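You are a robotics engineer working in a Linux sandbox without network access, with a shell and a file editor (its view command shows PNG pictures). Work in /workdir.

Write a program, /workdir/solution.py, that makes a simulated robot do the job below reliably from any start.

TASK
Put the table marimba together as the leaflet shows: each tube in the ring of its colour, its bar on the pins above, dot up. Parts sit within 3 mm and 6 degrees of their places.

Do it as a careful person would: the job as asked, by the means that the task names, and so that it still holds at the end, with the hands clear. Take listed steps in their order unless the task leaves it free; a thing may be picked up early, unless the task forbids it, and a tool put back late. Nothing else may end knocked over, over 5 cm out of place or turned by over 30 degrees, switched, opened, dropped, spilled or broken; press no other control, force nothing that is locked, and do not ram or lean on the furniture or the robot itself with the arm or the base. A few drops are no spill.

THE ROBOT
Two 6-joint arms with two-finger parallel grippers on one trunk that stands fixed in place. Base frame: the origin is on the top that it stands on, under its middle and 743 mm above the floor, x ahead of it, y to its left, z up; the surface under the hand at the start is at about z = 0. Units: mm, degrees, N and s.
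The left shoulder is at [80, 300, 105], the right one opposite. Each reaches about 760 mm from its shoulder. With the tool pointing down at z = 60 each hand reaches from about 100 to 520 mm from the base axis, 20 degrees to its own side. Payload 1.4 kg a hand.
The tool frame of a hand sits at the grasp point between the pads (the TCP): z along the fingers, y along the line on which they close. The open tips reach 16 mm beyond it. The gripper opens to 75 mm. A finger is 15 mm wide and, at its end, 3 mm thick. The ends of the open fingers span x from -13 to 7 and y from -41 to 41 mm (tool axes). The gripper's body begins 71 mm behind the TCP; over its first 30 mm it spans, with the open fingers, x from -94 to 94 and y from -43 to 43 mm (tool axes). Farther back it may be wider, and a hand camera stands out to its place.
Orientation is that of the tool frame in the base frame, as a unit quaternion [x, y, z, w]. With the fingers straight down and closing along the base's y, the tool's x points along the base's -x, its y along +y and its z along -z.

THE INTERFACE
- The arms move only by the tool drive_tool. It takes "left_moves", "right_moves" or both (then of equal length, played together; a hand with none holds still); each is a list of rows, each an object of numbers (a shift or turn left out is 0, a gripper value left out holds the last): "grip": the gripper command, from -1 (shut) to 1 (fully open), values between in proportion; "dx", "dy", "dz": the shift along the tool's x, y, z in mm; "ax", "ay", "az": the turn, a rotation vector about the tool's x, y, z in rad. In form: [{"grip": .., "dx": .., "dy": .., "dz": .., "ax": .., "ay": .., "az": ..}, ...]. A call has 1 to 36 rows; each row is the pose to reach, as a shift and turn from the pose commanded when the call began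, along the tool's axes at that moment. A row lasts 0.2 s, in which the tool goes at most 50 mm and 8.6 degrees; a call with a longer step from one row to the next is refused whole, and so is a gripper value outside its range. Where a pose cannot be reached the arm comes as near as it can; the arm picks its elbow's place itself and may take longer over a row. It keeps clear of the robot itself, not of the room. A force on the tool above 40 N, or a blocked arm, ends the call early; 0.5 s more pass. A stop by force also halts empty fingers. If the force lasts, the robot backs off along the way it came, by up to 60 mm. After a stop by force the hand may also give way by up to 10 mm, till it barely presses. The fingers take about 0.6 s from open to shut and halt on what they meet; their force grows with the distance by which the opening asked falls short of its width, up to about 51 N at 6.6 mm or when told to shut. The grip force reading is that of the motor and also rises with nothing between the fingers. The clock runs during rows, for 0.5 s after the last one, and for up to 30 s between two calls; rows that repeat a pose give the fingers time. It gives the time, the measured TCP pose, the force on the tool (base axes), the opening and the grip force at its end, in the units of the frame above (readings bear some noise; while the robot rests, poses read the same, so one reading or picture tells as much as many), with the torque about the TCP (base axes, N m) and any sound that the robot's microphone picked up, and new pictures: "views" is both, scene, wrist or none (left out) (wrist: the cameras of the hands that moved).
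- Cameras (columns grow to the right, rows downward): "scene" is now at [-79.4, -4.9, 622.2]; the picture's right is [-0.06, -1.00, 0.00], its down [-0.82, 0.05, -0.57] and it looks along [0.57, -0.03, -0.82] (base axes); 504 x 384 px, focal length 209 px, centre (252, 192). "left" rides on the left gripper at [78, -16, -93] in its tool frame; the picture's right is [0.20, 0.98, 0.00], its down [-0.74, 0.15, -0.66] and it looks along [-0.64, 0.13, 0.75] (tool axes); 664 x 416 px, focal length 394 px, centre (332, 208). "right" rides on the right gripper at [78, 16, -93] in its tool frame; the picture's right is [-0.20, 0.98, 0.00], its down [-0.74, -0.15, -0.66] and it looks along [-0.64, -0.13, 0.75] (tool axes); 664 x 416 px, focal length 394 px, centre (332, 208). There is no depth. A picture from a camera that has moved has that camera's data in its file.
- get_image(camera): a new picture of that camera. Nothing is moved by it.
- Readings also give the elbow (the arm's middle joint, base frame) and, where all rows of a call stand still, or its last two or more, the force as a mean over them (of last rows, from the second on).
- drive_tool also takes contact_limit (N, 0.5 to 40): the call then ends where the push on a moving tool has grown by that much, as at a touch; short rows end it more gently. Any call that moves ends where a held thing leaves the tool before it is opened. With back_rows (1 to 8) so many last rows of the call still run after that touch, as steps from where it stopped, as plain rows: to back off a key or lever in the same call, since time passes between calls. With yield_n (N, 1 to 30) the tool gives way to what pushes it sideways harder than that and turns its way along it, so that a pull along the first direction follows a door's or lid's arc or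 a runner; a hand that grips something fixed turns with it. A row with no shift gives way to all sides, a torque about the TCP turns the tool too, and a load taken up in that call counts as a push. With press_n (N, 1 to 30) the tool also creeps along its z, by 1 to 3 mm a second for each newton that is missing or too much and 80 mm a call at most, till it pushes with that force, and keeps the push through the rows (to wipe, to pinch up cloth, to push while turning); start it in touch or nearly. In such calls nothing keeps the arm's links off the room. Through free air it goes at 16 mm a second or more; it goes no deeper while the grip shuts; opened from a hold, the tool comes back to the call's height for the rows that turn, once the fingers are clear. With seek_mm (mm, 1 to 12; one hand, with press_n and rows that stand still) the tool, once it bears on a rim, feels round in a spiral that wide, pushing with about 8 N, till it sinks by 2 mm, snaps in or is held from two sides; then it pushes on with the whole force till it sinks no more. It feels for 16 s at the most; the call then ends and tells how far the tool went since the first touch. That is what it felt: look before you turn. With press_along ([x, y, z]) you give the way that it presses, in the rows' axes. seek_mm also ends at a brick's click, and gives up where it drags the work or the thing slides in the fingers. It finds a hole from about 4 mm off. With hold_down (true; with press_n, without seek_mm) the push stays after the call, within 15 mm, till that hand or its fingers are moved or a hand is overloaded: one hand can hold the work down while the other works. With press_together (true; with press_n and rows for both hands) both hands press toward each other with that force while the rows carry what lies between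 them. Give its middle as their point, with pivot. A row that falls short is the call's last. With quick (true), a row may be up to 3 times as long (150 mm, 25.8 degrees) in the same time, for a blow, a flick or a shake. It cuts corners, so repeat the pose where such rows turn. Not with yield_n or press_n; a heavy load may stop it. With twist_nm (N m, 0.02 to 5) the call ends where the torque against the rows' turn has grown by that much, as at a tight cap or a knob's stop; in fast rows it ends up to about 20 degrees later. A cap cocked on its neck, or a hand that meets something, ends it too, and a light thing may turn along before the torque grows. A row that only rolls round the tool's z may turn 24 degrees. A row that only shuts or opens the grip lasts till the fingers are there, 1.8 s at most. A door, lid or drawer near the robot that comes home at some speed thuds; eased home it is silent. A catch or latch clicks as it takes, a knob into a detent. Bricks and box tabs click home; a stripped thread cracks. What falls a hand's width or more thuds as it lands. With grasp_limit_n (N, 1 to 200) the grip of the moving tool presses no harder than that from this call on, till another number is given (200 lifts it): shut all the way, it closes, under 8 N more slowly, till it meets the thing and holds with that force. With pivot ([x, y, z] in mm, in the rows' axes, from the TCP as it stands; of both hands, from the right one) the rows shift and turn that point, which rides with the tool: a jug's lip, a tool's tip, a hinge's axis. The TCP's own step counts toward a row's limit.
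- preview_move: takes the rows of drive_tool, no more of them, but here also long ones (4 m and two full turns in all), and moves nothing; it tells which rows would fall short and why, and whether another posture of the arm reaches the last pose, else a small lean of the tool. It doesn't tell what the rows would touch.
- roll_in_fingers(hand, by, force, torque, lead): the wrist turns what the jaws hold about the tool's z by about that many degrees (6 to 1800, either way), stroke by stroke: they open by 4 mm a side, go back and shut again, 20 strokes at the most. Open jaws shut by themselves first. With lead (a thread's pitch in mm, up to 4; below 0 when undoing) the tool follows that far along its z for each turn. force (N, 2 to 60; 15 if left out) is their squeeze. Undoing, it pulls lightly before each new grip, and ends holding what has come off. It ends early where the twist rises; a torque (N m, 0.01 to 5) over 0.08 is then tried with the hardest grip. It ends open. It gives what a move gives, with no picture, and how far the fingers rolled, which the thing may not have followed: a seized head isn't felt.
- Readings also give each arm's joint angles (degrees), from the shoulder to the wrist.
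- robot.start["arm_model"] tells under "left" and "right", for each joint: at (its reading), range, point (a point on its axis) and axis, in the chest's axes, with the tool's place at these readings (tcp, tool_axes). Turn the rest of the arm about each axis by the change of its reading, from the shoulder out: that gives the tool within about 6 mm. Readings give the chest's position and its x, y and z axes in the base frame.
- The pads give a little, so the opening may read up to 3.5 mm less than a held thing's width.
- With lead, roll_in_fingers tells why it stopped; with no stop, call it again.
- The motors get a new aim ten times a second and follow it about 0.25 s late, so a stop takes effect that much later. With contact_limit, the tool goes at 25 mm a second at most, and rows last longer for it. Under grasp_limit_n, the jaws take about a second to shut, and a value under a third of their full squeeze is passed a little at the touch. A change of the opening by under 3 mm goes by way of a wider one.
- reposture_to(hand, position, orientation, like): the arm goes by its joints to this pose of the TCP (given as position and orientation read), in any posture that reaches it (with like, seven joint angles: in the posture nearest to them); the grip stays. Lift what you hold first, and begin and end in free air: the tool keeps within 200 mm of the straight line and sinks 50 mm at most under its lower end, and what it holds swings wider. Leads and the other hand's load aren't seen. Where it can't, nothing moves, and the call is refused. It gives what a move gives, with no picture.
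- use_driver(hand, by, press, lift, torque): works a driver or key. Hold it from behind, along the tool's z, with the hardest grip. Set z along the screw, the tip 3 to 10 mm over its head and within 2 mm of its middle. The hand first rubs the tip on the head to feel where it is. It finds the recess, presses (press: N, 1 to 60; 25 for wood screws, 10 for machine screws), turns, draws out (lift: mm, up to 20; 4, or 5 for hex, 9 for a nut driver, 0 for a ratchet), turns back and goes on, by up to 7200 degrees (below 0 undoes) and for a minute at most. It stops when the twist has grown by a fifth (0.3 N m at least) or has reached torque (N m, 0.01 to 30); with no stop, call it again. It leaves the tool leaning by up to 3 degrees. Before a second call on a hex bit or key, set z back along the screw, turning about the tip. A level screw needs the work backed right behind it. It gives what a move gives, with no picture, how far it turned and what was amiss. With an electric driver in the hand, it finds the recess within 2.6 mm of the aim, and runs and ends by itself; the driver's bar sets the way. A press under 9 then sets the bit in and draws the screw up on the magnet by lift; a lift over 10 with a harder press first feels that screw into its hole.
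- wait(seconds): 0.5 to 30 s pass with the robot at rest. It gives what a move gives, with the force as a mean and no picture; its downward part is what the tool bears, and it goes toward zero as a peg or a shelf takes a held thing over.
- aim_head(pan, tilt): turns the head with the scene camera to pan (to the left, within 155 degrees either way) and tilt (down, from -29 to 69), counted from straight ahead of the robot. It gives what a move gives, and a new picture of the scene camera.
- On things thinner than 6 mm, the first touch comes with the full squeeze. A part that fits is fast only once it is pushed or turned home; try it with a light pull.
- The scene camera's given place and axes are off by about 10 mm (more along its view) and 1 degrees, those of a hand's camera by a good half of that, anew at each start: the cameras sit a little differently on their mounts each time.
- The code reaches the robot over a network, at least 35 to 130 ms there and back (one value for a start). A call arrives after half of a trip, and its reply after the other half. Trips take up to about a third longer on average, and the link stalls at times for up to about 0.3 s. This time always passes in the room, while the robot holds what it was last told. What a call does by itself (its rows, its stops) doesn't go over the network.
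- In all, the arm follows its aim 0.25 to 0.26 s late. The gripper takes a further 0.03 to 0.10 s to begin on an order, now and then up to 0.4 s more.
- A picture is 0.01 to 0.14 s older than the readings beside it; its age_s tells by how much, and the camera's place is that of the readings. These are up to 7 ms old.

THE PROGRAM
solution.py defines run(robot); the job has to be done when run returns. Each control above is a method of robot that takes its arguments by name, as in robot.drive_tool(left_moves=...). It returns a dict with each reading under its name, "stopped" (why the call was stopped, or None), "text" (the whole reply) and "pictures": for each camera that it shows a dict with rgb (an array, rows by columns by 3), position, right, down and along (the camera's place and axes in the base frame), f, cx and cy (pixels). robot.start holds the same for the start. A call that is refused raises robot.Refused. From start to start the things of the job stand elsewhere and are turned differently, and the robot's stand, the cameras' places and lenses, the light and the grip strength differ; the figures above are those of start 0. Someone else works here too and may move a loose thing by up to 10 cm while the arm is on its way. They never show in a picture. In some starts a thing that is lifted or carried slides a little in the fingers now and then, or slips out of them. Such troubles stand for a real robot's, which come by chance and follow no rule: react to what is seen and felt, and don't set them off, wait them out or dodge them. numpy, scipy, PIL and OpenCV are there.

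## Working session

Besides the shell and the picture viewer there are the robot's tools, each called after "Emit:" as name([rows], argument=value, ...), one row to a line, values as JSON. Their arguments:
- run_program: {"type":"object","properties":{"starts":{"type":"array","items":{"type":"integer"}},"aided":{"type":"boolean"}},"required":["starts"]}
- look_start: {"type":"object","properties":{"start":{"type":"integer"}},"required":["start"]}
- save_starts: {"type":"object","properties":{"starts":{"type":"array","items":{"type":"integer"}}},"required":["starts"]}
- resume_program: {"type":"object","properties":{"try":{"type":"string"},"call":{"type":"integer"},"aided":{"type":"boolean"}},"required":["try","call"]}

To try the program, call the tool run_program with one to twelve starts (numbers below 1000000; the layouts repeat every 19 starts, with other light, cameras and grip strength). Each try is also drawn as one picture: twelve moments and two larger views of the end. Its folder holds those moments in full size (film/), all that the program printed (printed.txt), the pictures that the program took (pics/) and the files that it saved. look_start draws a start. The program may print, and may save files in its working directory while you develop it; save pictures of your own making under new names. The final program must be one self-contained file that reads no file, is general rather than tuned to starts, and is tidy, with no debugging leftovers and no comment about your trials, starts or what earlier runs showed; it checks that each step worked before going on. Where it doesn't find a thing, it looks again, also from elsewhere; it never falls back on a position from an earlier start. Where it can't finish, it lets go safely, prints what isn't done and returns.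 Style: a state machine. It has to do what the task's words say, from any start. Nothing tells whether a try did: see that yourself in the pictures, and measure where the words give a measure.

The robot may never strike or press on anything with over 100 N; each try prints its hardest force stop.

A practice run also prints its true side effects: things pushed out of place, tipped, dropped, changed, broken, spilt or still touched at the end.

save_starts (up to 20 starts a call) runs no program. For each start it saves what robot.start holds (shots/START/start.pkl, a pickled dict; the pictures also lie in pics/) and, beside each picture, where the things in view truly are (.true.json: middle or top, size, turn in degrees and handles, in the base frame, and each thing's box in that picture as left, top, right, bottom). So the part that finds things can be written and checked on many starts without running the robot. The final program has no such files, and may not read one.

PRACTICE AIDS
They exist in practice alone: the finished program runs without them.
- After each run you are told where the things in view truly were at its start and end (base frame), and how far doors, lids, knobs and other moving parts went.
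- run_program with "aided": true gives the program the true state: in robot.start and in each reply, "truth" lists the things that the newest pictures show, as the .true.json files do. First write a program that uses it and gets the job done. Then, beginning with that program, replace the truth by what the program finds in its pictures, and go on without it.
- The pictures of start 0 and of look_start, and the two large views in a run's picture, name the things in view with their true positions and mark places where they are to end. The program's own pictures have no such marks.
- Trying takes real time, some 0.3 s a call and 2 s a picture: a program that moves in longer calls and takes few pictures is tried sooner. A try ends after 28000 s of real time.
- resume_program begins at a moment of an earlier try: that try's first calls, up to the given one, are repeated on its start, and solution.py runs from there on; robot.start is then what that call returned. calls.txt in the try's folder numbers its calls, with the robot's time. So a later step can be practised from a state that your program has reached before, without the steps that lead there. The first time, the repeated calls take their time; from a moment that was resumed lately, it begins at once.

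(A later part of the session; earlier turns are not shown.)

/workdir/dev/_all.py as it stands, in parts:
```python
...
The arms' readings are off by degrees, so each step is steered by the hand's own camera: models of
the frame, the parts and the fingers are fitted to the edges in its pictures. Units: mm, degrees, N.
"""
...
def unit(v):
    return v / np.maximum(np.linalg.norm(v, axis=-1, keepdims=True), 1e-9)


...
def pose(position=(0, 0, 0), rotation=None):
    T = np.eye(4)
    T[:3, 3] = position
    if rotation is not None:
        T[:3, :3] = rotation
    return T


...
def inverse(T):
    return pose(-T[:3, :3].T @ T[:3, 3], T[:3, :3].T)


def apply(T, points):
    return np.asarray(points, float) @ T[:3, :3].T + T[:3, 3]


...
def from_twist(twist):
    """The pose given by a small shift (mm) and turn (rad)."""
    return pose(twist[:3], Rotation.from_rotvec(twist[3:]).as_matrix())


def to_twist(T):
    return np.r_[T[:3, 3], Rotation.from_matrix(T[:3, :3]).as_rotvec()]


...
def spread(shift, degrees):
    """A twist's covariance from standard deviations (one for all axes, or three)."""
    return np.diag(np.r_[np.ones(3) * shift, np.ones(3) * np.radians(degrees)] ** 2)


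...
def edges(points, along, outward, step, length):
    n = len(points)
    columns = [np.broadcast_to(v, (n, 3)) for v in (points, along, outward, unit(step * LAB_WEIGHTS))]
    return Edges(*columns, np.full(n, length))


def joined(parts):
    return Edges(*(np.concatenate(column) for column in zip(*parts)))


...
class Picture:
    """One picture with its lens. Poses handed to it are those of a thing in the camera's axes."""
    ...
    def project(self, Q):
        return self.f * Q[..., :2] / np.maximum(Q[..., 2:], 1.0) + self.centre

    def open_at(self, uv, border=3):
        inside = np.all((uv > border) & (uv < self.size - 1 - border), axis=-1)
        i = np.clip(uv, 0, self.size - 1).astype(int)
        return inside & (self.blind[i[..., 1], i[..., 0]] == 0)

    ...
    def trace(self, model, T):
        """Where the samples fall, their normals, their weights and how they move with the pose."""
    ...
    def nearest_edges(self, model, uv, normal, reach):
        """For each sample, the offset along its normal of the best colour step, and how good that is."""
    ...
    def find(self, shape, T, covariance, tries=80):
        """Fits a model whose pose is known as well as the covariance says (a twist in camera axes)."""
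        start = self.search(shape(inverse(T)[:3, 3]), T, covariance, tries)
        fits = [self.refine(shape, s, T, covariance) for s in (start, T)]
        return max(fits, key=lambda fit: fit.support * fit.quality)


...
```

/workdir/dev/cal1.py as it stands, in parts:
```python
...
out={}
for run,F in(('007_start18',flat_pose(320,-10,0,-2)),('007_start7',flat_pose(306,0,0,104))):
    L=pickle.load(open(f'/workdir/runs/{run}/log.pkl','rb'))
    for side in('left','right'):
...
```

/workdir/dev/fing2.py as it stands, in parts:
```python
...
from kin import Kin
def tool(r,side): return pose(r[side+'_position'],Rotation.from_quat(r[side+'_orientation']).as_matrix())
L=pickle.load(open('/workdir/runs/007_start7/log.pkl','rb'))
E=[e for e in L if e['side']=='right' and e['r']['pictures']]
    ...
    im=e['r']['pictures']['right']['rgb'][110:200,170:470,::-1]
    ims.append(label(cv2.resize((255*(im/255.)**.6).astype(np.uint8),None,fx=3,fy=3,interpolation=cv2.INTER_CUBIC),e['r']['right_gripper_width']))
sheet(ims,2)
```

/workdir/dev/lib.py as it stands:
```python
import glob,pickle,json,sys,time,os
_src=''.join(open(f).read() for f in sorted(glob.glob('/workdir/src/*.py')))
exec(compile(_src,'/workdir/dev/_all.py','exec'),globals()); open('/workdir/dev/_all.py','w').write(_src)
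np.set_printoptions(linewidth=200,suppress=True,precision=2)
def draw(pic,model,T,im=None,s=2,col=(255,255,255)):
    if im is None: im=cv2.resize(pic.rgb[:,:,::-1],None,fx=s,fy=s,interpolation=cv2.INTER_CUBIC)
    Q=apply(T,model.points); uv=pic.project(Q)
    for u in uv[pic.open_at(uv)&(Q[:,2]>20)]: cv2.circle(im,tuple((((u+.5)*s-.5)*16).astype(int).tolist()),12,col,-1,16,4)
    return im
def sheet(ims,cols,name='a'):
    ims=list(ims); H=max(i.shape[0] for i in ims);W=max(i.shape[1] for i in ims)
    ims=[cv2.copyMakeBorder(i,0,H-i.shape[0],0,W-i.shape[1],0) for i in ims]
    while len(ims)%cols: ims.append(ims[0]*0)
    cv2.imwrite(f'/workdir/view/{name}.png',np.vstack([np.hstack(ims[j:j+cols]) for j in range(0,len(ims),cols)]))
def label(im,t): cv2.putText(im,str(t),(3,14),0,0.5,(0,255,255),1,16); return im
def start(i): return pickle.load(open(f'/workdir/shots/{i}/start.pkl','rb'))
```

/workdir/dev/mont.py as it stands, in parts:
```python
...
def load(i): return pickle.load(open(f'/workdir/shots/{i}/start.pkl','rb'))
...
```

View /workdir/view/a.png

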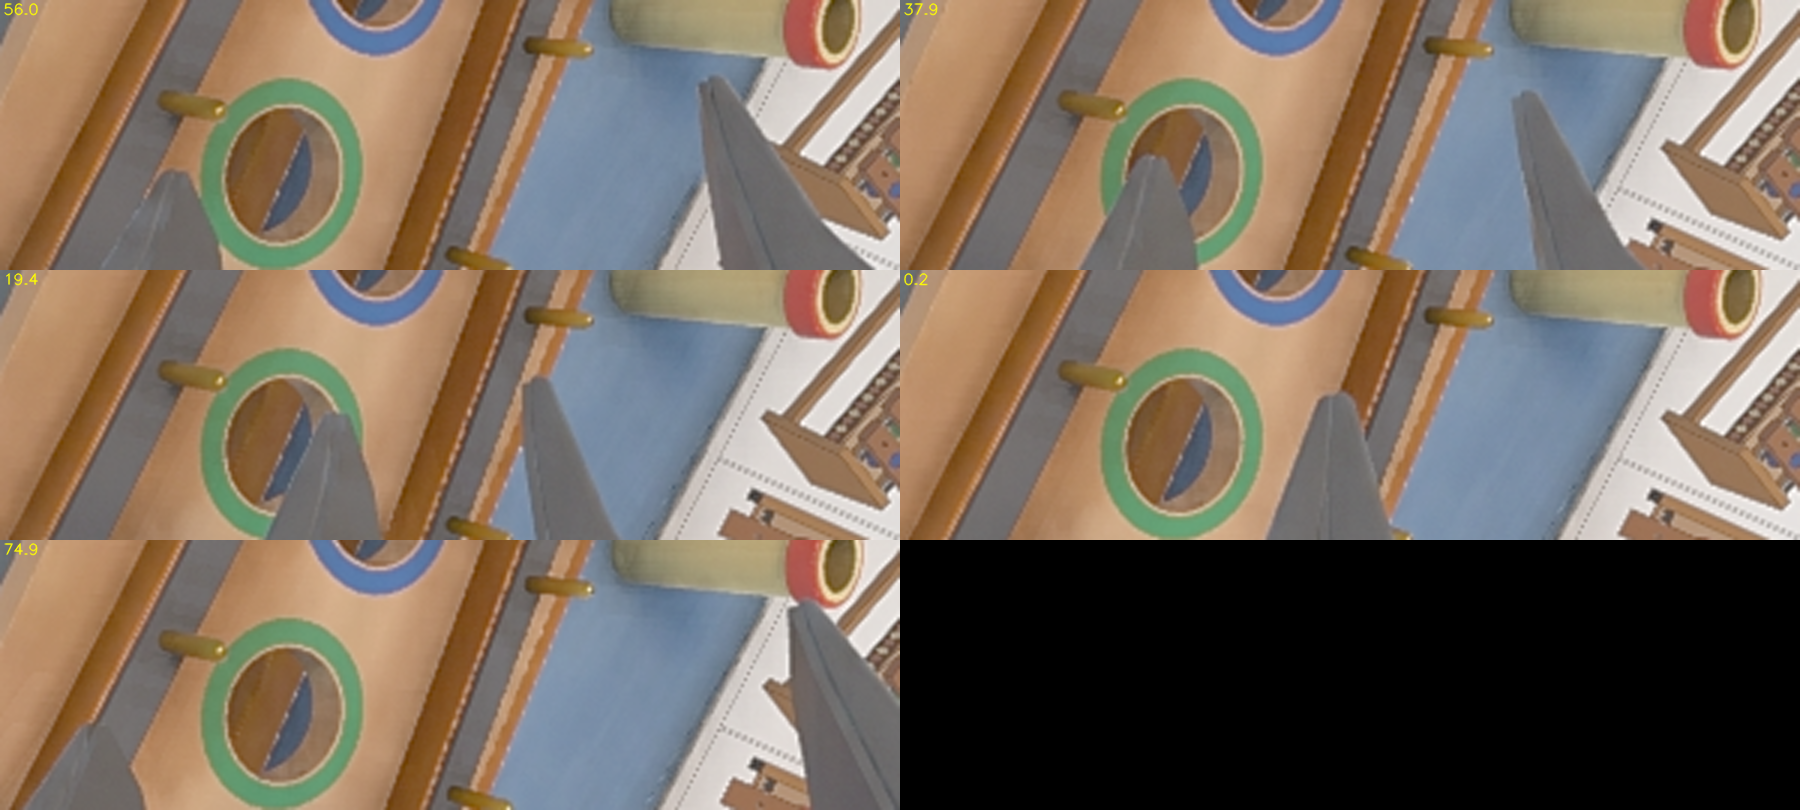

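```bash
cd /workdir/dev; cat > fing3.py <<'E'
from lib import *
from scipy.optimize import least_squares
def tool(r,side): return pose(r[side+'_position'],Rotation.from_quat(r[side+'_orientation']).as_matrix())
# nominal mounts: mean over starts
Mn={}
for side in('left','right'):
    Ms=[inverse(tool(start(i),side))@Picture(start(i)['pictures'][side]).told for i in range(19)]
    Mn[side]=inverse(Ms[0]@from_twist(np.mean([to_twist(inverse(Ms[0])@m) for m in Ms],0))); print(side,inverse(Mn[side]).round(4).tolist(), np.std([m[:3,3] for m in Ms],0))
cams=[]
for run in('007_start18','007_start7'):
    L=pickle.load(open(f'/workdir/runs/{run}/log.pkl','rb'))
    for side in('left','right'):
        E=[e['r'] for e in L if e['side']==side and e['r']['pictures']]
        cams.append((side,[(Picture(r['pictures'][side]),r[side+'_gripper_width']) for r in E[-5:]+E[0:16:4]]))
for i in range(19):
    if i not in(7,18):
        for side in('left','right'): s=start(i); cams.append((side,[(Picture(s['pictures'][side]),s[side+'_gripper_width'])]))
DARK=np.array([-1,0,0.])
g0=np.array([[7.4,2.5,8],[8,6.6,-19],[11,23,-62],[1,0,8],[-14,0,-5],[-40,0,-48],[7.4,0,8.5],[9,0,-20]],float)
def model(g,w,M,sel=None):
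    eye=inverse(M)[:3,3]; parts=[]
    for s in(1,-1):
        P=np.c_[g[:,0],s*(w/2+g[:,1]),g[:,2]]
        def seg(a,b,o,n,lo=0.05,hi=.9):
            t=np.linspace(lo,hi,n)[:,None]; parts.append(edges(P[a]+t*(P[b]-P[a]),unit(P[b]-P[a]),o,DARK,2.))
        seg(0,1,s*Y,10,0.05,.8); seg(1,2,s*Y,16,.15,.8)
        if w>10:
            if (s*eye[1]<w/2-6):seg(3,4,-X,6,.15,.85); seg(4,5,-X,12,.15,.8)
            elif s*eye[1]>w/2+3: seg(6,7,-s*Y,8)
        parts.append(edges(np.array([(P[0]+P[6])/2]),Y,Z,DARK,12.))
    return joined(parts)
g=g0.copy(); Ms=[]
for side,pics in cams:
    pic,w=pics[0] if len(pics)==1 else pics[4]
    f=pic.find(lambda eye:model(g,w,Mn[side]),Mn[side],spread(4,.5)); Ms.append(f.pose)
for reach in(6,4,3,2,2):
    meas=[]
    for (side,pics),M in zip(cams,Ms):
        mm=[]
        for pic,w in pics:
            m=model(g,w,M); uv,n,wt,_=pic.trace(m,M); m=m._replace(step=m.step*0); off,mer=pic.nearest_edges(m,uv,n,reach)
            mm.append((uv+off[:,None]*n,n,np.sqrt(wt)*(mer>.3)*pic.open_at(uv)))
        meas.append(mm)
    def rc(g,c,d):
        side,pics=cams[c]; M=from_twist(d)@Ms[c]
        e=np.concatenate([((pic.project(apply(M,model(g,w,Ms[c]).points))-m)*n).sum(1)*wt for (pic,w),(m,n,wt) in zip(pics,meas[c])])
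        return e,to_twist(M@inverse(Mn[side]))/np.r_[4,4,4,.007,.007,.007]
    for it in range(2):
        N=24+6*len(cams); H=np.zeros((N,N)); b=np.zeros(N); H[:24,:24]+=np.eye(24)/9; b[:24]-=(g-g0).ravel()/9
        for c in range(len(cams)):
            e,p=rc(g,c,np.zeros(6)); r0=np.r_[e,p]; w=np.r_[1/(1+(e/(reach/3))**2)**2,np.ones(6)]
            J=np.array([(np.concatenate(rc(g+1e-3*v[:24].reshape(8,3),c,v[24:]*1e-5))-r0)/(1e-3 if k<24 else 1e-5) for k,v in enumerate(np.eye(30))]).T
            ix=np.r_[0:24,24+6*c:30+6*c]; H[np.ix_(ix,ix)]+=J.T@(w[:,None]*J); b[ix]-=J.T@(w*r0)
        x=np.linalg.solve(H,b); g=g+x[:24].reshape(8,3); Ms=[from_twist(x[24+6*c:30+6*c])@M for c,M in enumerate(Ms)]
    print(reach,g.round(1).tolist(),np.median([np.median(np.abs(rc(g,c,np.zeros(6))[0])) for c in range(len(cams))]))
d=np.array([to_twist(M@inverse(Mn[c[0]])) for c,M in zip(cams,Ms)])*[1,1,1,57.3,57.3,57.3]; print(d[:4]); print(d.mean(0),d.std(0))
sheet([draw(cams[c][1][k][0],model(g,cams[c][1][k][1],Ms[c]),Ms[c],s=1) for c,k in((0,1),(0,3),(3,2),(8,0))],2)
E
time python3 fing3.py
```

```text
left [[0.2028, -0.7384, -0.6432, 77.5859], [0.9792, 0.1529, 0.1331, -16.051], [0.0, -0.6568, 0.754, -92.8302], [0.0, 0.0, 0.0, 1.0]] [0.29 0.2  0.26]
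right [[-0.2024, -0.7384, -0.6433, 77.389], [0.9793, -0.153, -0.1326, 16.0517], [-0.0005, -0.6568, 0.7541, -94.1152], [0.0, 0.0, 0.0, 1.0]] [0.74 0.53 0.21]Traceback (most recent call last):
  File "/workdir/dev/fing3.py", line 51, in <module>
    e,p=rc(g,c,np.zeros(6)); r0=np.r_[e,p]; w=np.r_[1/(1+(e/(reach/3))**2)**2,np.ones(6)]
        ~~^^^^^^^^^^^^^^^^^
  File "/workdir/dev/fing3.py", line 46, in rc
    e=np.concatenate([((pic.project(apply(M,model(g,w,Ms[c]).points))-m)*n).sum(1)*wt for (pic,w),(m,n,wt) in zip(pics,meas[c])])
                        ~~~~~~~~~~~~~~~~~~~~~~~~~~~~~~~~~~~~~~~~~~~~~^~
ValueError: operands could not be broadcast together with shapes (72,2) (80,2) 

real	0m14.060s
user	0m12.310s
sys	0m1.334s
```

```bash
cd /workdir && ls && ls src dev runs | head -100 && cat src/10_geometry.py src/20_fit.py src/30_models.py
```

```text
dev
pics
runs
shots
solution.py
src
start0
view
dev:
_all.py
base.py
cal1.py
cal2.py
crop.py
e1.py
feas.py
fing1.py
fing2.py
fing3.py
grid.py
kin.py
layouts.py
lib.py
mont.py
sfm1.py
sfm2.py
t1.py
t2.py
vis0.py

runs:
002_start1
003_start0
004_start2
005_start4
006_start4
007_start18
007_start7

src:
10_geometry.py
20_fit.py
30_models.py
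"""Puts the table marimba together: five tubes into their rings, then five bars onto their pins.

The arms' readings are off by degrees, so each step is steered by the hand's own camera: models of
the frame, the parts and the fingers are fitted to the edges in its pictures. Units: mm, degrees, N.
"""
import itertools
from collections import namedtuple

import cv2
import numpy as np
from scipy.spatial.transform import Rotation

X, Y, Z = np.eye(3)

# The leaflet's order, from the frame's red end to its blue end.
COLOURS = ("red", "orange", "yellow", "green", "blue")
TUBE_LENGTHS = (106.0, 94.0, 79.0, 70.0, 62.0)
BAR_LENGTHS = (190.0, 179.0, 168.0, 157.0, 146.0)

# The frame: origin on the table under its middle, x from the red end to the blue end.
PITCH, SHELF_Z, RAIL_Z, PIN_Z = 56.0, 126.0, 141.0, 162.0
RING_OUT, RING_IN, PIN_RADIUS, RAIL_HALF = 22.3, 16.0, 2.0, 5.3
SHELF_HALF, END_IN, END_OUT, END_HALF, END_Z = 66.0, 148.0, 164.0, 85.0, 139.0
NODE = 0.276

# A tube: origin in the middle of its top, z up. A bar: origin in its dot, x along it, z up.
COLLAR_RADIUS, COLLAR_HEIGHT, TUBE_RADIUS, RIM_RADIUS, BORE_RADIUS = 18.0, 10.0, 14.0, 14.5, 11.0
BAR_HALF, BAR_THICK, DOT_RADIUS, HOLE_RADIUS = 18.0, 15.0, 12.0, 3.3


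def unit(v):
    return v / np.maximum(np.linalg.norm(v, axis=-1, keepdims=True), 1e-9)


def turn(axis, degrees):
    return Rotation.from_rotvec(np.radians(degrees) * np.asarray(axis, float)).as_matrix()


def pose(position=(0, 0, 0), rotation=None):
    T = np.eye(4)
    T[:3, 3] = position
    if rotation is not None:
        T[:3, :3] = rotation
    return T


def flat_pose(x, y, z, yaw=0.0):
    return pose((x, y, z), turn(Z, yaw))


def inverse(T):
    return pose(-T[:3, :3].T @ T[:3, 3], T[:3, :3].T)


def apply(T, points):
    return np.asarray(points, float) @ T[:3, :3].T + T[:3, 3]


def shifted(T, shift):
    return pose(T[:3, 3] + shift, T[:3, :3])


def yaw_of(T):
    return float(np.degrees(np.arctan2(T[1, 0], T[0, 0])))


def angle_between(a, b):
    return float(np.degrees(np.arccos(np.clip(unit(a) @ unit(b), -1, 1))))


def wrap(degrees, period=360.0):
    return (degrees + period / 2) % period - period / 2


def from_twist(twist):
    """The pose given by a small shift (mm) and turn (rad)."""
    return pose(twist[:3], Rotation.from_rotvec(twist[3:]).as_matrix())


def to_twist(T):
    return np.r_[T[:3, 3], Rotation.from_matrix(T[:3, :3]).as_rotvec()]


def adjoint(T):
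    """Carries a twist from the axes of T to those in which T is given."""
    A = np.zeros((6, 6))
    A[:3, :3] = A[3:, 3:] = T[:3, :3]
    A[:3, 3:] = np.cross(T[:3, 3], T[:3, :3].T).T
    return A


def spread(shift, degrees):
    """A twist's covariance from standard deviations (one for all axes, or three)."""
    return np.diag(np.r_[np.ones(3) * shift, np.ones(3) * np.radians(degrees)] ** 2)


def carried(T, covariance):
    A = adjoint(T)
    return A @ covariance @ A.T


Box = namedtuple("Box", "pose half")


def box(low, high):
    low, high = np.array(low, float), np.array(high, float)
    return Box(pose((low + high) / 2), (high - low) / 2)


def moved(T, boxes):
    return [Box(T @ b.pose, b.half) for b in boxes]


def hidden(eye, points, boxes, skin=0.6):
    """Which of the points lie behind one of the boxes."""
    result = np.zeros(len(points), bool)
    for b in boxes:
        T = inverse(b.pose)
        start, half = apply(T, eye), np.maximum(b.half - skin, 0.1)
        ray = apply(T, points) - start
        ray[np.abs(ray) < 1e-9] = 1e-9
        t0, t1 = (-half - start) / ray, (half - start) / ray
        near, far = np.minimum(t0, t1).max(axis=1), np.maximum(t0, t1).min(axis=1)
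        result |= (near < far) & (near < 1) & (far > 0)
    return result


def clearance(points, boxes):
    """Each point's distance from the nearest box, below zero inside."""
    result = np.full(points.shape[:-1], np.inf)
    for b in boxes:
        d = np.abs((points - b.pose[:3, 3]) @ b.pose[:3, :3]) - b.half
        result = np.minimum(result, np.linalg.norm(np.maximum(d, 0), axis=-1) + np.minimum(d.max(axis=-1), 0))
    return result


# ---------------------------------------------------------------- fitting edge models to pictures

# Edges hold, for each sample: its place, the edge's direction, the way out of the thing's surface,
# the colour step (Lab, inside less outside; zero where any step will do) and the length it stands for.
Edges = namedtuple("Edges", "points along outward step length")
Fit = namedtuple("Fit", "pose information quality support")
LAB_WEIGHTS = np.array([0.6, 1.0, 1.0], np.float32)
ANY = np.zeros(3)


def edges(points, along, outward, step, length):
    n = len(points)
    columns = [np.broadcast_to(v, (n, 3)) for v in (points, along, outward, unit(step * LAB_WEIGHTS))]
    return Edges(*columns, np.full(n, length))


def joined(parts):
    return Edges(*(np.concatenate(column) for column in zip(*parts)))


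def chosen(model, keep):
    return Edges(*(column[keep] for column in model))


def placed(T, model):
    R = T[:3, :3].T
    return Edges(apply(T, model.points), model.along @ R, model.outward @ R, model.step, model.length)


def line(start, end, outward, step, spacing=4.0):
    start, end = np.array(start, float), np.array(end, float)
    length = np.linalg.norm(end - start)
    n = max(1, int(round(length / spacing)))
    points = start + (end - start) * ((np.arange(n) + 0.5) / n)[:, None]
    return edges(points, unit(end - start), outward, step, length / n)


def circle(centre, radius, step, n=36):
    a = np.arange(n) * 2 * np.pi / n
    out = np.stack([np.cos(a), np.sin(a), 0 * a], axis=1)
    return edges(np.array(centre) + radius * out, np.cross(Z, out), out, step, 2 * np.pi * radius / n)


def flanks(eye, x, y, low, high, radius, step, spacing):
    """The two outlines of an upright cylinder."""
    to_eye = np.array([eye[0] - x, eye[1] - y, 0.0])
    c = min(radius / max(np.linalg.norm(to_eye), 1e-6), 1.0)
    front = unit(to_eye)
    parts = []
    for side in (1, -1):
        out = c * front + side * np.sqrt(1 - c * c) * np.cross(Z, front)
        foot = np.array([x, y, 0.0]) + radius * out
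        parts.append(line(foot + low * Z, foot + high * Z, out, step, spacing))
    return joined(parts)


def to_lab(rgb):
    return cv2.cvtColor(np.asarray(rgb, np.float32) / 255, cv2.COLOR_RGB2Lab)


class Picture:
    """One picture with its lens. Poses handed to it are those of a thing in the camera's axes."""

    def __init__(self, shot):
        self.rgb = np.asarray(shot["rgb"])
        self.size = np.array(self.rgb.shape[1::-1])
        self.f, self.centre = shot["f"], np.array([shot["cx"], shot["cy"]]) - 0.5
        axes = np.array([shot["right"], shot["down"], shot["along"]]).T
        self.told = pose(shot["position"], Rotation.from_matrix(axes).as_matrix())
        self.lab = cv2.GaussianBlur(to_lab(self.rgb) * LAB_WEIGHTS, (0, 0), 0.6)
        self.blind = np.zeros(self.rgb.shape[:2], np.uint8)
        self._slopes = {}

    def project(self, Q):
        return self.f * Q[..., :2] / np.maximum(Q[..., 2:], 1.0) + self.centre

    def open_at(self, uv, border=3):
        inside = np.all((uv > border) & (uv < self.size - 1 - border), axis=-1)
        i = np.clip(uv, 0, self.size - 1).astype(int)
        return inside & (self.blind[i[..., 1], i[..., 0]] == 0)

    def colours(self, uv):
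        uv = np.asarray(uv, np.float32)
        return cv2.remap(self.lab, uv[..., 0], uv[..., 1], cv2.INTER_CUBIC, borderMode=cv2.BORDER_REPLICATE)

    def slopes(self, scale):
        """Colour gradients of bounded size, in a picture that is smaller by the scale."""
        if scale not in self._slopes:
            small = cv2.resize(self.lab, None, fx=1 / scale, fy=1 / scale, interpolation=cv2.INTER_AREA)
            g = np.dstack([cv2.Sobel(small, cv2.CV_32F, 1, 0) / 4, cv2.Sobel(small, cv2.CV_32F, 0, 1) / 4])
            g /= np.sqrt((g * g).sum(axis=2, keepdims=True) + 12.0 ** 2)
            g[cv2.resize(self.blind, small.shape[1::-1], interpolation=cv2.INTER_NEAREST) > 0] = 0
            self._slopes[scale] = cv2.GaussianBlur(g, (0, 0), 0.7)
        return self._slopes[scale]

    def trace(self, model, T):
        """Where the samples fall, their normals, their weights and how they move with the pose."""
        Q = apply(T, model.points)
        uv = self.project(Q)
        tangent = (self.project(Q + 0.1 * model.along @ T[:3, :3].T) - uv) * 10
        outward = self.project(Q + 0.1 * model.outward @ T[:3, :3].T) - uv
        normal = unit(tangent[:, ::-1] * [-1, 1])
        normal *= np.where((normal * outward).sum(axis=1) < 0, -1, 1)[:, None]
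        weight = np.minimum(np.linalg.norm(tangent, axis=1) * model.length / 6, 1.5) * (Q[:, 2] > 25)
        depth = np.maximum(Q[:, 2:], 1.0)
        du = self.f / depth * (X - Q[:, :1] / depth * Z)
        dv = self.f / depth * (Y - Q[:, 1:2] / depth * Z)
        J = np.stack([np.hstack([du, np.cross(Q, du)]), np.hstack([dv, np.cross(Q, dv)])], axis=1)
        return uv, normal, weight, J

    def search(self, model, T, covariance, tries=80):
        """The pose within the uncertainty whose edges agree best with the picture's."""
        uv, _, weight, J = self.trace(model, T)
        keep = np.flatnonzero((weight > 0) & np.all(np.abs(uv - self.centre) < self.size / 2 + 30, axis=1))
        if len(keep) < 8:
            return T
        keep = keep[::1 + len(keep) // 350]
        model, J, share = chosen(model, keep), J[keep], weight[keep] / weight[keep].sum()
        root = np.linalg.cholesky(covariance + 1e-12 * np.eye(6))
        A = J @ root
        mean = np.einsum("n,nij->ij", share, A)
        reach = float(np.clip(2.7 * np.linalg.norm(mean, 2), 3, 110))
        rest = ((A - mean) * np.sqrt(share)[:, None, None]).reshape(-1, 6)
        _, sizes, ways = np.linalg.svd(rest, full_matrices=False)
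        scale = 3 if reach > 40 and self.f > 300 else 2 if reach > 12 and self.f > 300 else 1
        pitch = 2.2 * scale
        while np.prod(2 * np.round(2.2 * sizes / pitch) + 1) > 2 * tries:
            pitch *= 1.15
        steps = [np.arange(-round(2.2 * s / pitch), round(2.2 * s / pitch) + 1) * pitch / max(s, 1e-6) for s in sizes]
        grid = np.array([g for g in itertools.product(*steps) if np.linalg.norm(g) < 2.9]) @ ways
        r = int(reach / scale) + 1
        slopes = np.pad(self.slopes(scale), ((2 * r, 2 * r), (2 * r, 2 * r), (0, 0)))
        shifts = np.dstack(np.meshgrid(np.arange(-r, r + 1), np.arange(-r, r + 1))) * float(scale)
        undo = np.linalg.pinv(mean)
        best = (-np.inf, None)
        for g in grid:
            g = g - undo @ (mean @ g)
            trial = from_twist(root @ g) @ T
            uv, normal, _, _ = self.trace(model, trial)
            kernel = -(normal[:, :, None] * model.step[:, None, :]).reshape(-1, 6) * share[:, None]
            corner = np.round((uv + 0.5) / scale - 0.5).astype(int) + r
            ok = np.all((corner >= 0) & (corner < np.array(slopes.shape[1::-1]) - 2 * r), axis=1)
            score = np.zeros((2 * r + 1, 2 * r + 1), np.float32)
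            for (u, v), k in zip(corner[ok], kernel[ok].astype(np.float32)):
                score += slopes[v:v + 2 * r + 1, u:u + 2 * r + 1] @ k
            score = score * np.exp(-0.015 * (((shifts @ undo.T + g) ** 2).sum(axis=2)))
            i = np.unravel_index(score.argmax(), score.shape)
            if score[i] > best[0]:
                best = (score[i], uv + shifts[i], trial)
        _, goal, trial = best
        prior = np.linalg.inv(root @ root.T)
        for _ in range(3):
            uv, _, _, J = self.trace(model, trial)
            H = np.einsum("n,nij,nik->jk", share, J, J) + prior
            b = np.einsum("n,nij,ni->j", share, J, goal - uv) - prior @ to_twist(trial @ inverse(T))
            trial = from_twist(np.linalg.solve(H, b)) @ trial
        return trial

    def nearest_edges(self, model, uv, normal, reach):
        """For each sample, the offset along its normal of the best colour step, and how good that is."""
        offsets = np.arange(-reach - 1.25, reach + 1.26, 0.5)
        spots = uv[:, None] + offsets[None, :, None] * normal[:, None]
        side = normal[:, None, ::-1] * [-1, 1]
        profile = (self.colours(spots) * 2 + self.colours(spots + side) + self.colours(spots - side)) / 4
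        step = profile[:, :-3] - profile[:, 3:]
        offsets = offsets[:-3] + 0.75
        size = np.linalg.norm(step, axis=2)
        signed = np.any(model.step != 0, axis=1)[:, None]
        response = np.where(signed, np.einsum("nkc,nc->nk", step, model.step), 0.8 * size)
        before, here, after = response[:, :-2], response[:, 1:-1], response[:, 2:]
        merit = np.clip(here / np.sqrt(size[:, 1:-1] ** 2 + 5.0 ** 2), 0, None) ** 1.5
        merit *= (here >= before) & (here > after)
        j = (merit * np.exp(-0.5 * (offsets[1:-1] / reach) ** 2)).argmax(axis=1)
        at = np.arange(len(j)), j
        fine = 0.25 * (before[at] - after[at]) / np.minimum(before[at] - 2 * here[at] + after[at], -1e-6)
        return offsets[1:-1][j] + np.clip(fine, -0.25, 0.25), merit[at]

    def refine(self, shape, T, prior_pose, covariance, reaches=(7, 5, 3, 2, 2)):
        """Pulls the model onto the picture's edges; shape(eye) gives the edges seen from a place."""
        prior = np.linalg.inv(covariance + 1e-12 * np.eye(6))
        fit = Fit(T, np.zeros((6, 6)), 0.0, 0.0)
        for reach in reaches:
            model = shape(inverse(T)[:3, 3])
            uv, normal, weight, _ = self.trace(model, T)
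            keep = self.open_at(uv) & (weight > 0)
            if keep.sum() < 6:
                return Fit(T, np.zeros((6, 6)), 0.0, 0.0)
            model, uv, normal, weight = chosen(model, keep), uv[keep], normal[keep], weight[keep]
            offset, merit = self.nearest_edges(model, uv, normal, reach)
            goal = uv + offset[:, None] * normal
            trust = np.clip(merit / 0.4, 0, 1) * (merit > 0.08)
            for width in (reach / 2, reach / 3, reach / 3):
                uv, _, _, J = self.trace(model, T)
                miss = ((goal - uv) * normal).sum(axis=1)
                J = np.einsum("ni,nij->nj", normal, J)
                w = weight * trust / (1 + (miss / width) ** 2) ** 2 / max(1.0, reach / 2)
                H = J.T @ (w[:, None] * J)
                b = J.T @ (w * miss) - prior @ to_twist(T @ inverse(prior_pose))
                T = from_twist(np.linalg.solve(H + prior, b)) @ T
            support = float((weight * trust * (np.abs(miss) < 1.0)).sum())
            fit = Fit(T, H, support / weight.sum(), support)
        return fit

    def find(self, shape, T, covariance, tries=80):
        """Fits a model whose pose is known as well as the covariance says (a twist in camera axes)."""
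        start = self.search(shape(inverse(T)[:3, 3]), T, covariance, tries)
        fits = [self.refine(shape, s, T, covariance) for s in (start, T)]
        return max(fits, key=lambda fit: fit.support * fit.quality)


# ---------------------------------------------------------------- what the things look like

def lab_of(*rgb):
    return to_lab([[rgb]])[0, 0].astype(float)


PAINT = (lab_of(215, 55, 50), lab_of(240, 120, 55), lab_of(230, 195, 60), lab_of(55, 145, 95), lab_of(50, 90, 180))
TABLE, SHELF, OAK = lab_of(85, 115, 160), lab_of(195, 140, 100), lab_of(185, 110, 45)
ROSEWOOD, FELT, BAMBOO = lab_of(150, 80, 50), lab_of(70, 68, 72), lab_of(165, 145, 95)
CREAM, BORE, HOLE = lab_of(225, 195, 135), lab_of(85, 60, 25), lab_of(40, 20, 15)
BRASS_STEP, FELT_STEP = np.array([0.0, -0.45, 1.0]), np.array([-1.6, -0.5, -0.4])


def seat_x(i):
    return PITCH * (i - 2)


def rail_y(x):
    return NODE * np.interp(x, (-10 * PITCH, 10 * PITCH), (BAR_LENGTHS[2] + 110, BAR_LENGTHS[2] - 110))


def frame_boxes():
    boxes = [box((-END_IN, -SHELF_HALF, SHELF_Z - 14), (END_IN, SHELF_HALF, SHELF_Z))]
    for side in (1, -1):
        boxes.append(Box(pose((side * (END_IN + END_OUT) / 2, 0, END_Z / 2)),
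                         np.array([(END_OUT - END_IN) / 2, END_HALF, END_Z / 2])))
        slant = np.degrees(np.arctan2(side * (rail_y(PITCH) - rail_y(0)), PITCH))
        boxes.append(Box(flat_pose(0, side * rail_y(0), (SHELF_Z + RAIL_Z) / 2, slant),
                         np.array([END_IN + 2, RAIL_HALF, (RAIL_Z - SHELF_Z) / 2])))
    return boxes


def frame_edges(eye, tubes=()):
    """The frame's edges; the inner rims of the rings that hold tubes are left out."""
    parts = []
    for i in range(5):
        centre = (seat_x(i), 0, SHELF_Z)
        parts.append(circle(centre, RING_OUT, PAINT[i] - SHELF))
        if i not in tubes:
            parts.append(circle(centre, RING_IN, SHELF - PAINT[i], 24))
        for side in (1, -1):
            parts.append(flanks(eye, seat_x(i), side * rail_y(seat_x(i)), RAIL_Z + 2, PIN_Z - 4,
                                PIN_RADIUS, BRASS_STEP, 2.5))
    for side in (1, -1):
        for face in (1, -1):
            ends = [(x, side * rail_y(x) + face * RAIL_HALF, RAIL_Z) for x in (-END_IN, END_IN)]
            parts.append(line(*ends, face * Y, FELT_STEP, 7))
        if side * eye[1] < SHELF_HALF:
            parts.append(line((-140, side * SHELF_HALF, SHELF_Z), (140, side * SHELF_HALF, SHELF_Z),
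                              side * Y, SHELF - TABLE, 10))
        if side * eye[0] < END_OUT:
            parts.append(line((side * END_OUT, -72, END_Z), (side * END_OUT, 72, END_Z), side * X, OAK - TABLE, 7))
    model = joined(parts)
    return chosen(model, ~hidden(eye, model.points, FRAME_BOXES))


FRAME_BOXES = frame_boxes()
```

```bash
cd /workdir && cat dev/lib.py dev/base.py dev/kin.py dev/layouts.py
```

```text
import glob,pickle,json,sys,time,os
_src=''.join(open(f).read() for f in sorted(glob.glob('/workdir/src/*.py')))
exec(compile(_src,'/workdir/dev/_all.py','exec'),globals()); open('/workdir/dev/_all.py','w').write(_src)
np.set_printoptions(linewidth=200,suppress=True,precision=2)
def draw(pic,model,T,im=None,s=2,col=(255,255,255)):
    if im is None: im=cv2.resize(pic.rgb[:,:,::-1],None,fx=s,fy=s,interpolation=cv2.INTER_CUBIC)
    Q=apply(T,model.points); uv=pic.project(Q)
    for u in uv[pic.open_at(uv)&(Q[:,2]>20)]: cv2.circle(im,tuple((((u+.5)*s-.5)*16).astype(int).tolist()),12,col,-1,16,4)
    return im
def sheet(ims,cols,name='a'):
    ims=list(ims); H=max(i.shape[0] for i in ims);W=max(i.shape[1] for i in ims)
    ims=[cv2.copyMakeBorder(i,0,H-i.shape[0],0,W-i.shape[1],0) for i in ims]
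    while len(ims)%cols: ims.append(ims[0]*0)
    cv2.imwrite(f'/workdir/view/{name}.png',np.vstack([np.hstack(ims[j:j+cols]) for j in range(0,len(ims),cols)]))
def label(im,t): cv2.putText(im,str(t),(3,14),0,0.5,(0,255,255),1,16); return im
def start(i): return pickle.load(open(f'/workdir/shots/{i}/start.pkl','rb'))
import numpy as np, pickle, time
from scipy.spatial.transform import Rotation as Rot
def down(yaw=0., pitch=0.):
    # tool pointing down; yaw about base z; pitch>0 tips the fingers forward
    R0=np.array([[-1,0,0],[0,1,0],[0,0,-1.]])
    return Rot.from_euler('z',yaw,degrees=True).as_matrix()@Rot.from_euler('y',-pitch,degrees=True).as_matrix()@R0
LOG=[]
class Arm:
    def __init__(s,robot,side):
        s.robot=robot; s.side=side; s.read(robot.start); s.cp=s.p.copy(); s.cR=s.R.copy()
    def read(s,r):
        s.r=r; s.p=np.array(r[s.side+'_position']); s.R=Rot.from_quat(r[s.side+'_orientation']).as_matrix()
        s.q=np.array(r[s.side+'_joint angles']); s.f=np.array(r[s.side+'_contact_force']); s.w=r[s.side+'_gripper_width']
    def rows(s,p,R,step=40,turn=7,grip=None,hold=0):
        d=s.cR.T@(np.array(p,float)-s.cp); a=Rot.from_matrix(s.cR.T@R).as_rotvec()
        n=max(1,int(np.ceil(max(np.linalg.norm(d)/step,np.degrees(np.linalg.norm(a))/turn))))
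        rows=[]
        for t in list(np.arange(1,n+1)/n)+[1]*hold:
            row=dict(zip(['dx','dy','dz','ax','ay','az'],map(float,np.r_[d*t,a*t])))
            if grip is not None: row['grip']=grip
            rows.append(row)
        return rows
    def move(s,p,R=None,step=40,turn=7,grip=None,hold=0,views='none',quiet=False,**kw):
        R=s.cR if R is None else R
        r=s.robot.drive_tool(**{s.side+'_moves':s.rows(p,R,step,turn,grip,hold)},views=views,**kw)
        s.cp=np.array(p,float); s.cR=R; s.read(r); s.note(r,quiet); return r
    def note(s,r,quiet=False):
        LOG.append(dict(side=s.side,cp=s.cp.copy(),cR=s.cR.copy(),r=r))
        if not quiet: print(s.side,'t',r['time'],'cmd',s.cp.round(1),'err',(s.p-s.cp).round(1),np.degrees(Rot.from_matrix(s.R@s.cR.T).as_rotvec()).round(2),'f',s.f,'q',s.q,'w',s.w,r['stopped'] or '')
    def repo(s,p,R,**kw):
        r=s.robot.reposture_to(hand=s.side,position=list(map(float,p)),orientation=list(map(float,Rot.from_matrix(R).as_quat())),**kw)
        s.cp=np.array(p,float); s.cR=R; s.read(r); s.note(r); return r
def save(name='log.pkl'):
    pickle.dump(LOG,open(name,'wb'))
def jmove(a,q,grip=None,views='none',step=40,turn=7,hold=1,**kw):
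    k=a.k; q0=k.ik(a.cp,a.cR); q=np.array(q,float)
    for n in range(1,200):
        P=[k.fk(q0+(q-q0)*t) for t in np.arange(0,n+1)/n]
        if all(np.linalg.norm(P[i][0]-P[i+1][0])<step and np.degrees(Rot.from_matrix(P[i][1].T@P[i+1][1]).magnitude())<turn for i in range(n)): break
    P=P[1:]+[P[-1]]*hold
    while P:
        c,P=P[:36],P[36:]
        rows=[]
        for p,R in c:
            row=dict(zip(['dx','dy','dz','ax','ay','az'],map(float,np.r_[a.cR.T@(p-a.cp),Rot.from_matrix(a.cR.T@R).as_rotvec()])))
            if grip is not None: row['grip']=grip
            rows.append(row)
        r=a.robot.drive_tool(**{a.side+'_moves':rows},views='none' if P else views,**kw)
        a.cp,a.cR=c[-1]; a.read(r); a.note(r)
        if 'out of reach' in r['text']: print([l for l in r['text'].split('\n') if 'reach' in l])
    return r
def pmove(a,p,R,**kw):
    q=a.k.ik(np.array(p,float),R); print('margin',a.k.margin(p,R))
    return jmove(a,q,**kw)
import numpy as np
from scipy.spatial.transform import Rotation as Rot
def rv(v): return Rot.from_rotvec(v).as_matrix()
class Kin:
    def __init__(s,start,side):
        m=start['arm_model'][side]; idx=[0,1,3,4,5,6]
        chest=np.array(start['chest position'])
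        s.at=np.array(m['at'])[idx]; s.rng=np.array(m['range'])[idx]
        s.pt=np.array(m['point'])[idx]+chest; s.ax=np.array(m['axis'])[idx]; s.ax/=np.linalg.norm(s.ax,axis=1)[:,None]
        s.tcp=np.array(m['tcp'])+chest; s.R=np.array(m['tool_axes']).T
        s.sg=1 if side=='left' else -1
        P=s.pt
        s.base=P[0][:2]; s.zs=P[1][2]; s.r0=np.linalg.norm(P[1][:2]-P[0][:2])
        s.l1=np.linalg.norm(P[2]-P[1]); s.l2=np.linalg.norm(P[3]-P[2])
        z=s.R[:,2]
        W=P[5]+z*((P[4]-P[5])@z)
        s.l3=np.linalg.norm(W-P[3]); s.off=s.R.T@(s.tcp-W)
        d=P[3]-P[2]; s.bend=s.at[1]+s.at[2]-np.degrees(np.arctan2(np.hypot(d[0],d[1]),d[2]))
    def fk(s,q):
        R=np.eye(3); t=np.zeros(3)
        for i in range(6):
            Ri=rv(s.ax[i]*np.radians(q[i]-s.at[i])); t=t+R@(s.pt[i]-Ri@s.pt[i]); R=R@Ri
        return R@s.tcp+t, R@s.R
    def ik(s,p,R):
        W=p-R@s.off; d=W[:2]-s.base; az=np.arctan2(d[1],d[0])
        er=np.array([np.cos(az),np.sin(az),0]); n=np.array([-er[1],er[0],0]); z=R[:,2]
        th=np.arctan2(z@er,z[2])%(2*np.pi); side=np.arcsin(np.clip(z@n,-1,1))
        r=np.hypot(*d)-s.r0-s.l3*np.sin(th); h=W[2]-s.zs-s.l3*np.cos(th)
        D=np.hypot(r,h); c=(D*D-s.l1**2-s.l2**2)/(2*s.l1*s.l2)
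        if abs(c)>1: return None
        e=np.arccos(c); q2=np.arctan2(r,h)-np.arctan2(s.l2*np.sin(e),s.l1+s.l2*np.cos(e))
        q2=np.degrees(q2); q4=np.degrees(e)+s.bend; q5=np.degrees(th)-q2-q4
        x0=er*np.cos(th)-np.array([0,0,1])*np.sin(th); y0=np.cross(z,x0)
        roll=np.degrees(np.arctan2(R[:,0]@y0,R[:,0]@x0))
        return np.array([-s.sg*np.degrees(az),q2,q4,q5,90+s.sg*np.degrees(side),-s.sg*roll])
    def margin(s,p,R):
        q=s.ik(np.array(p,float),R)
        if q is None: return -99
        return min((q-s.rng[:,0]).min(),(s.rng[:,1]-q).min())
import json
COL=['red','orange','yellow','green','blue']
def layout(i):
    out={}
    for c in ['scene','left','right']:
        for x in json.load(open(f'/workdir/shots/{i}/pics/000_{c}.true.json'))['things']: out[x['name']]=x
    return out
```

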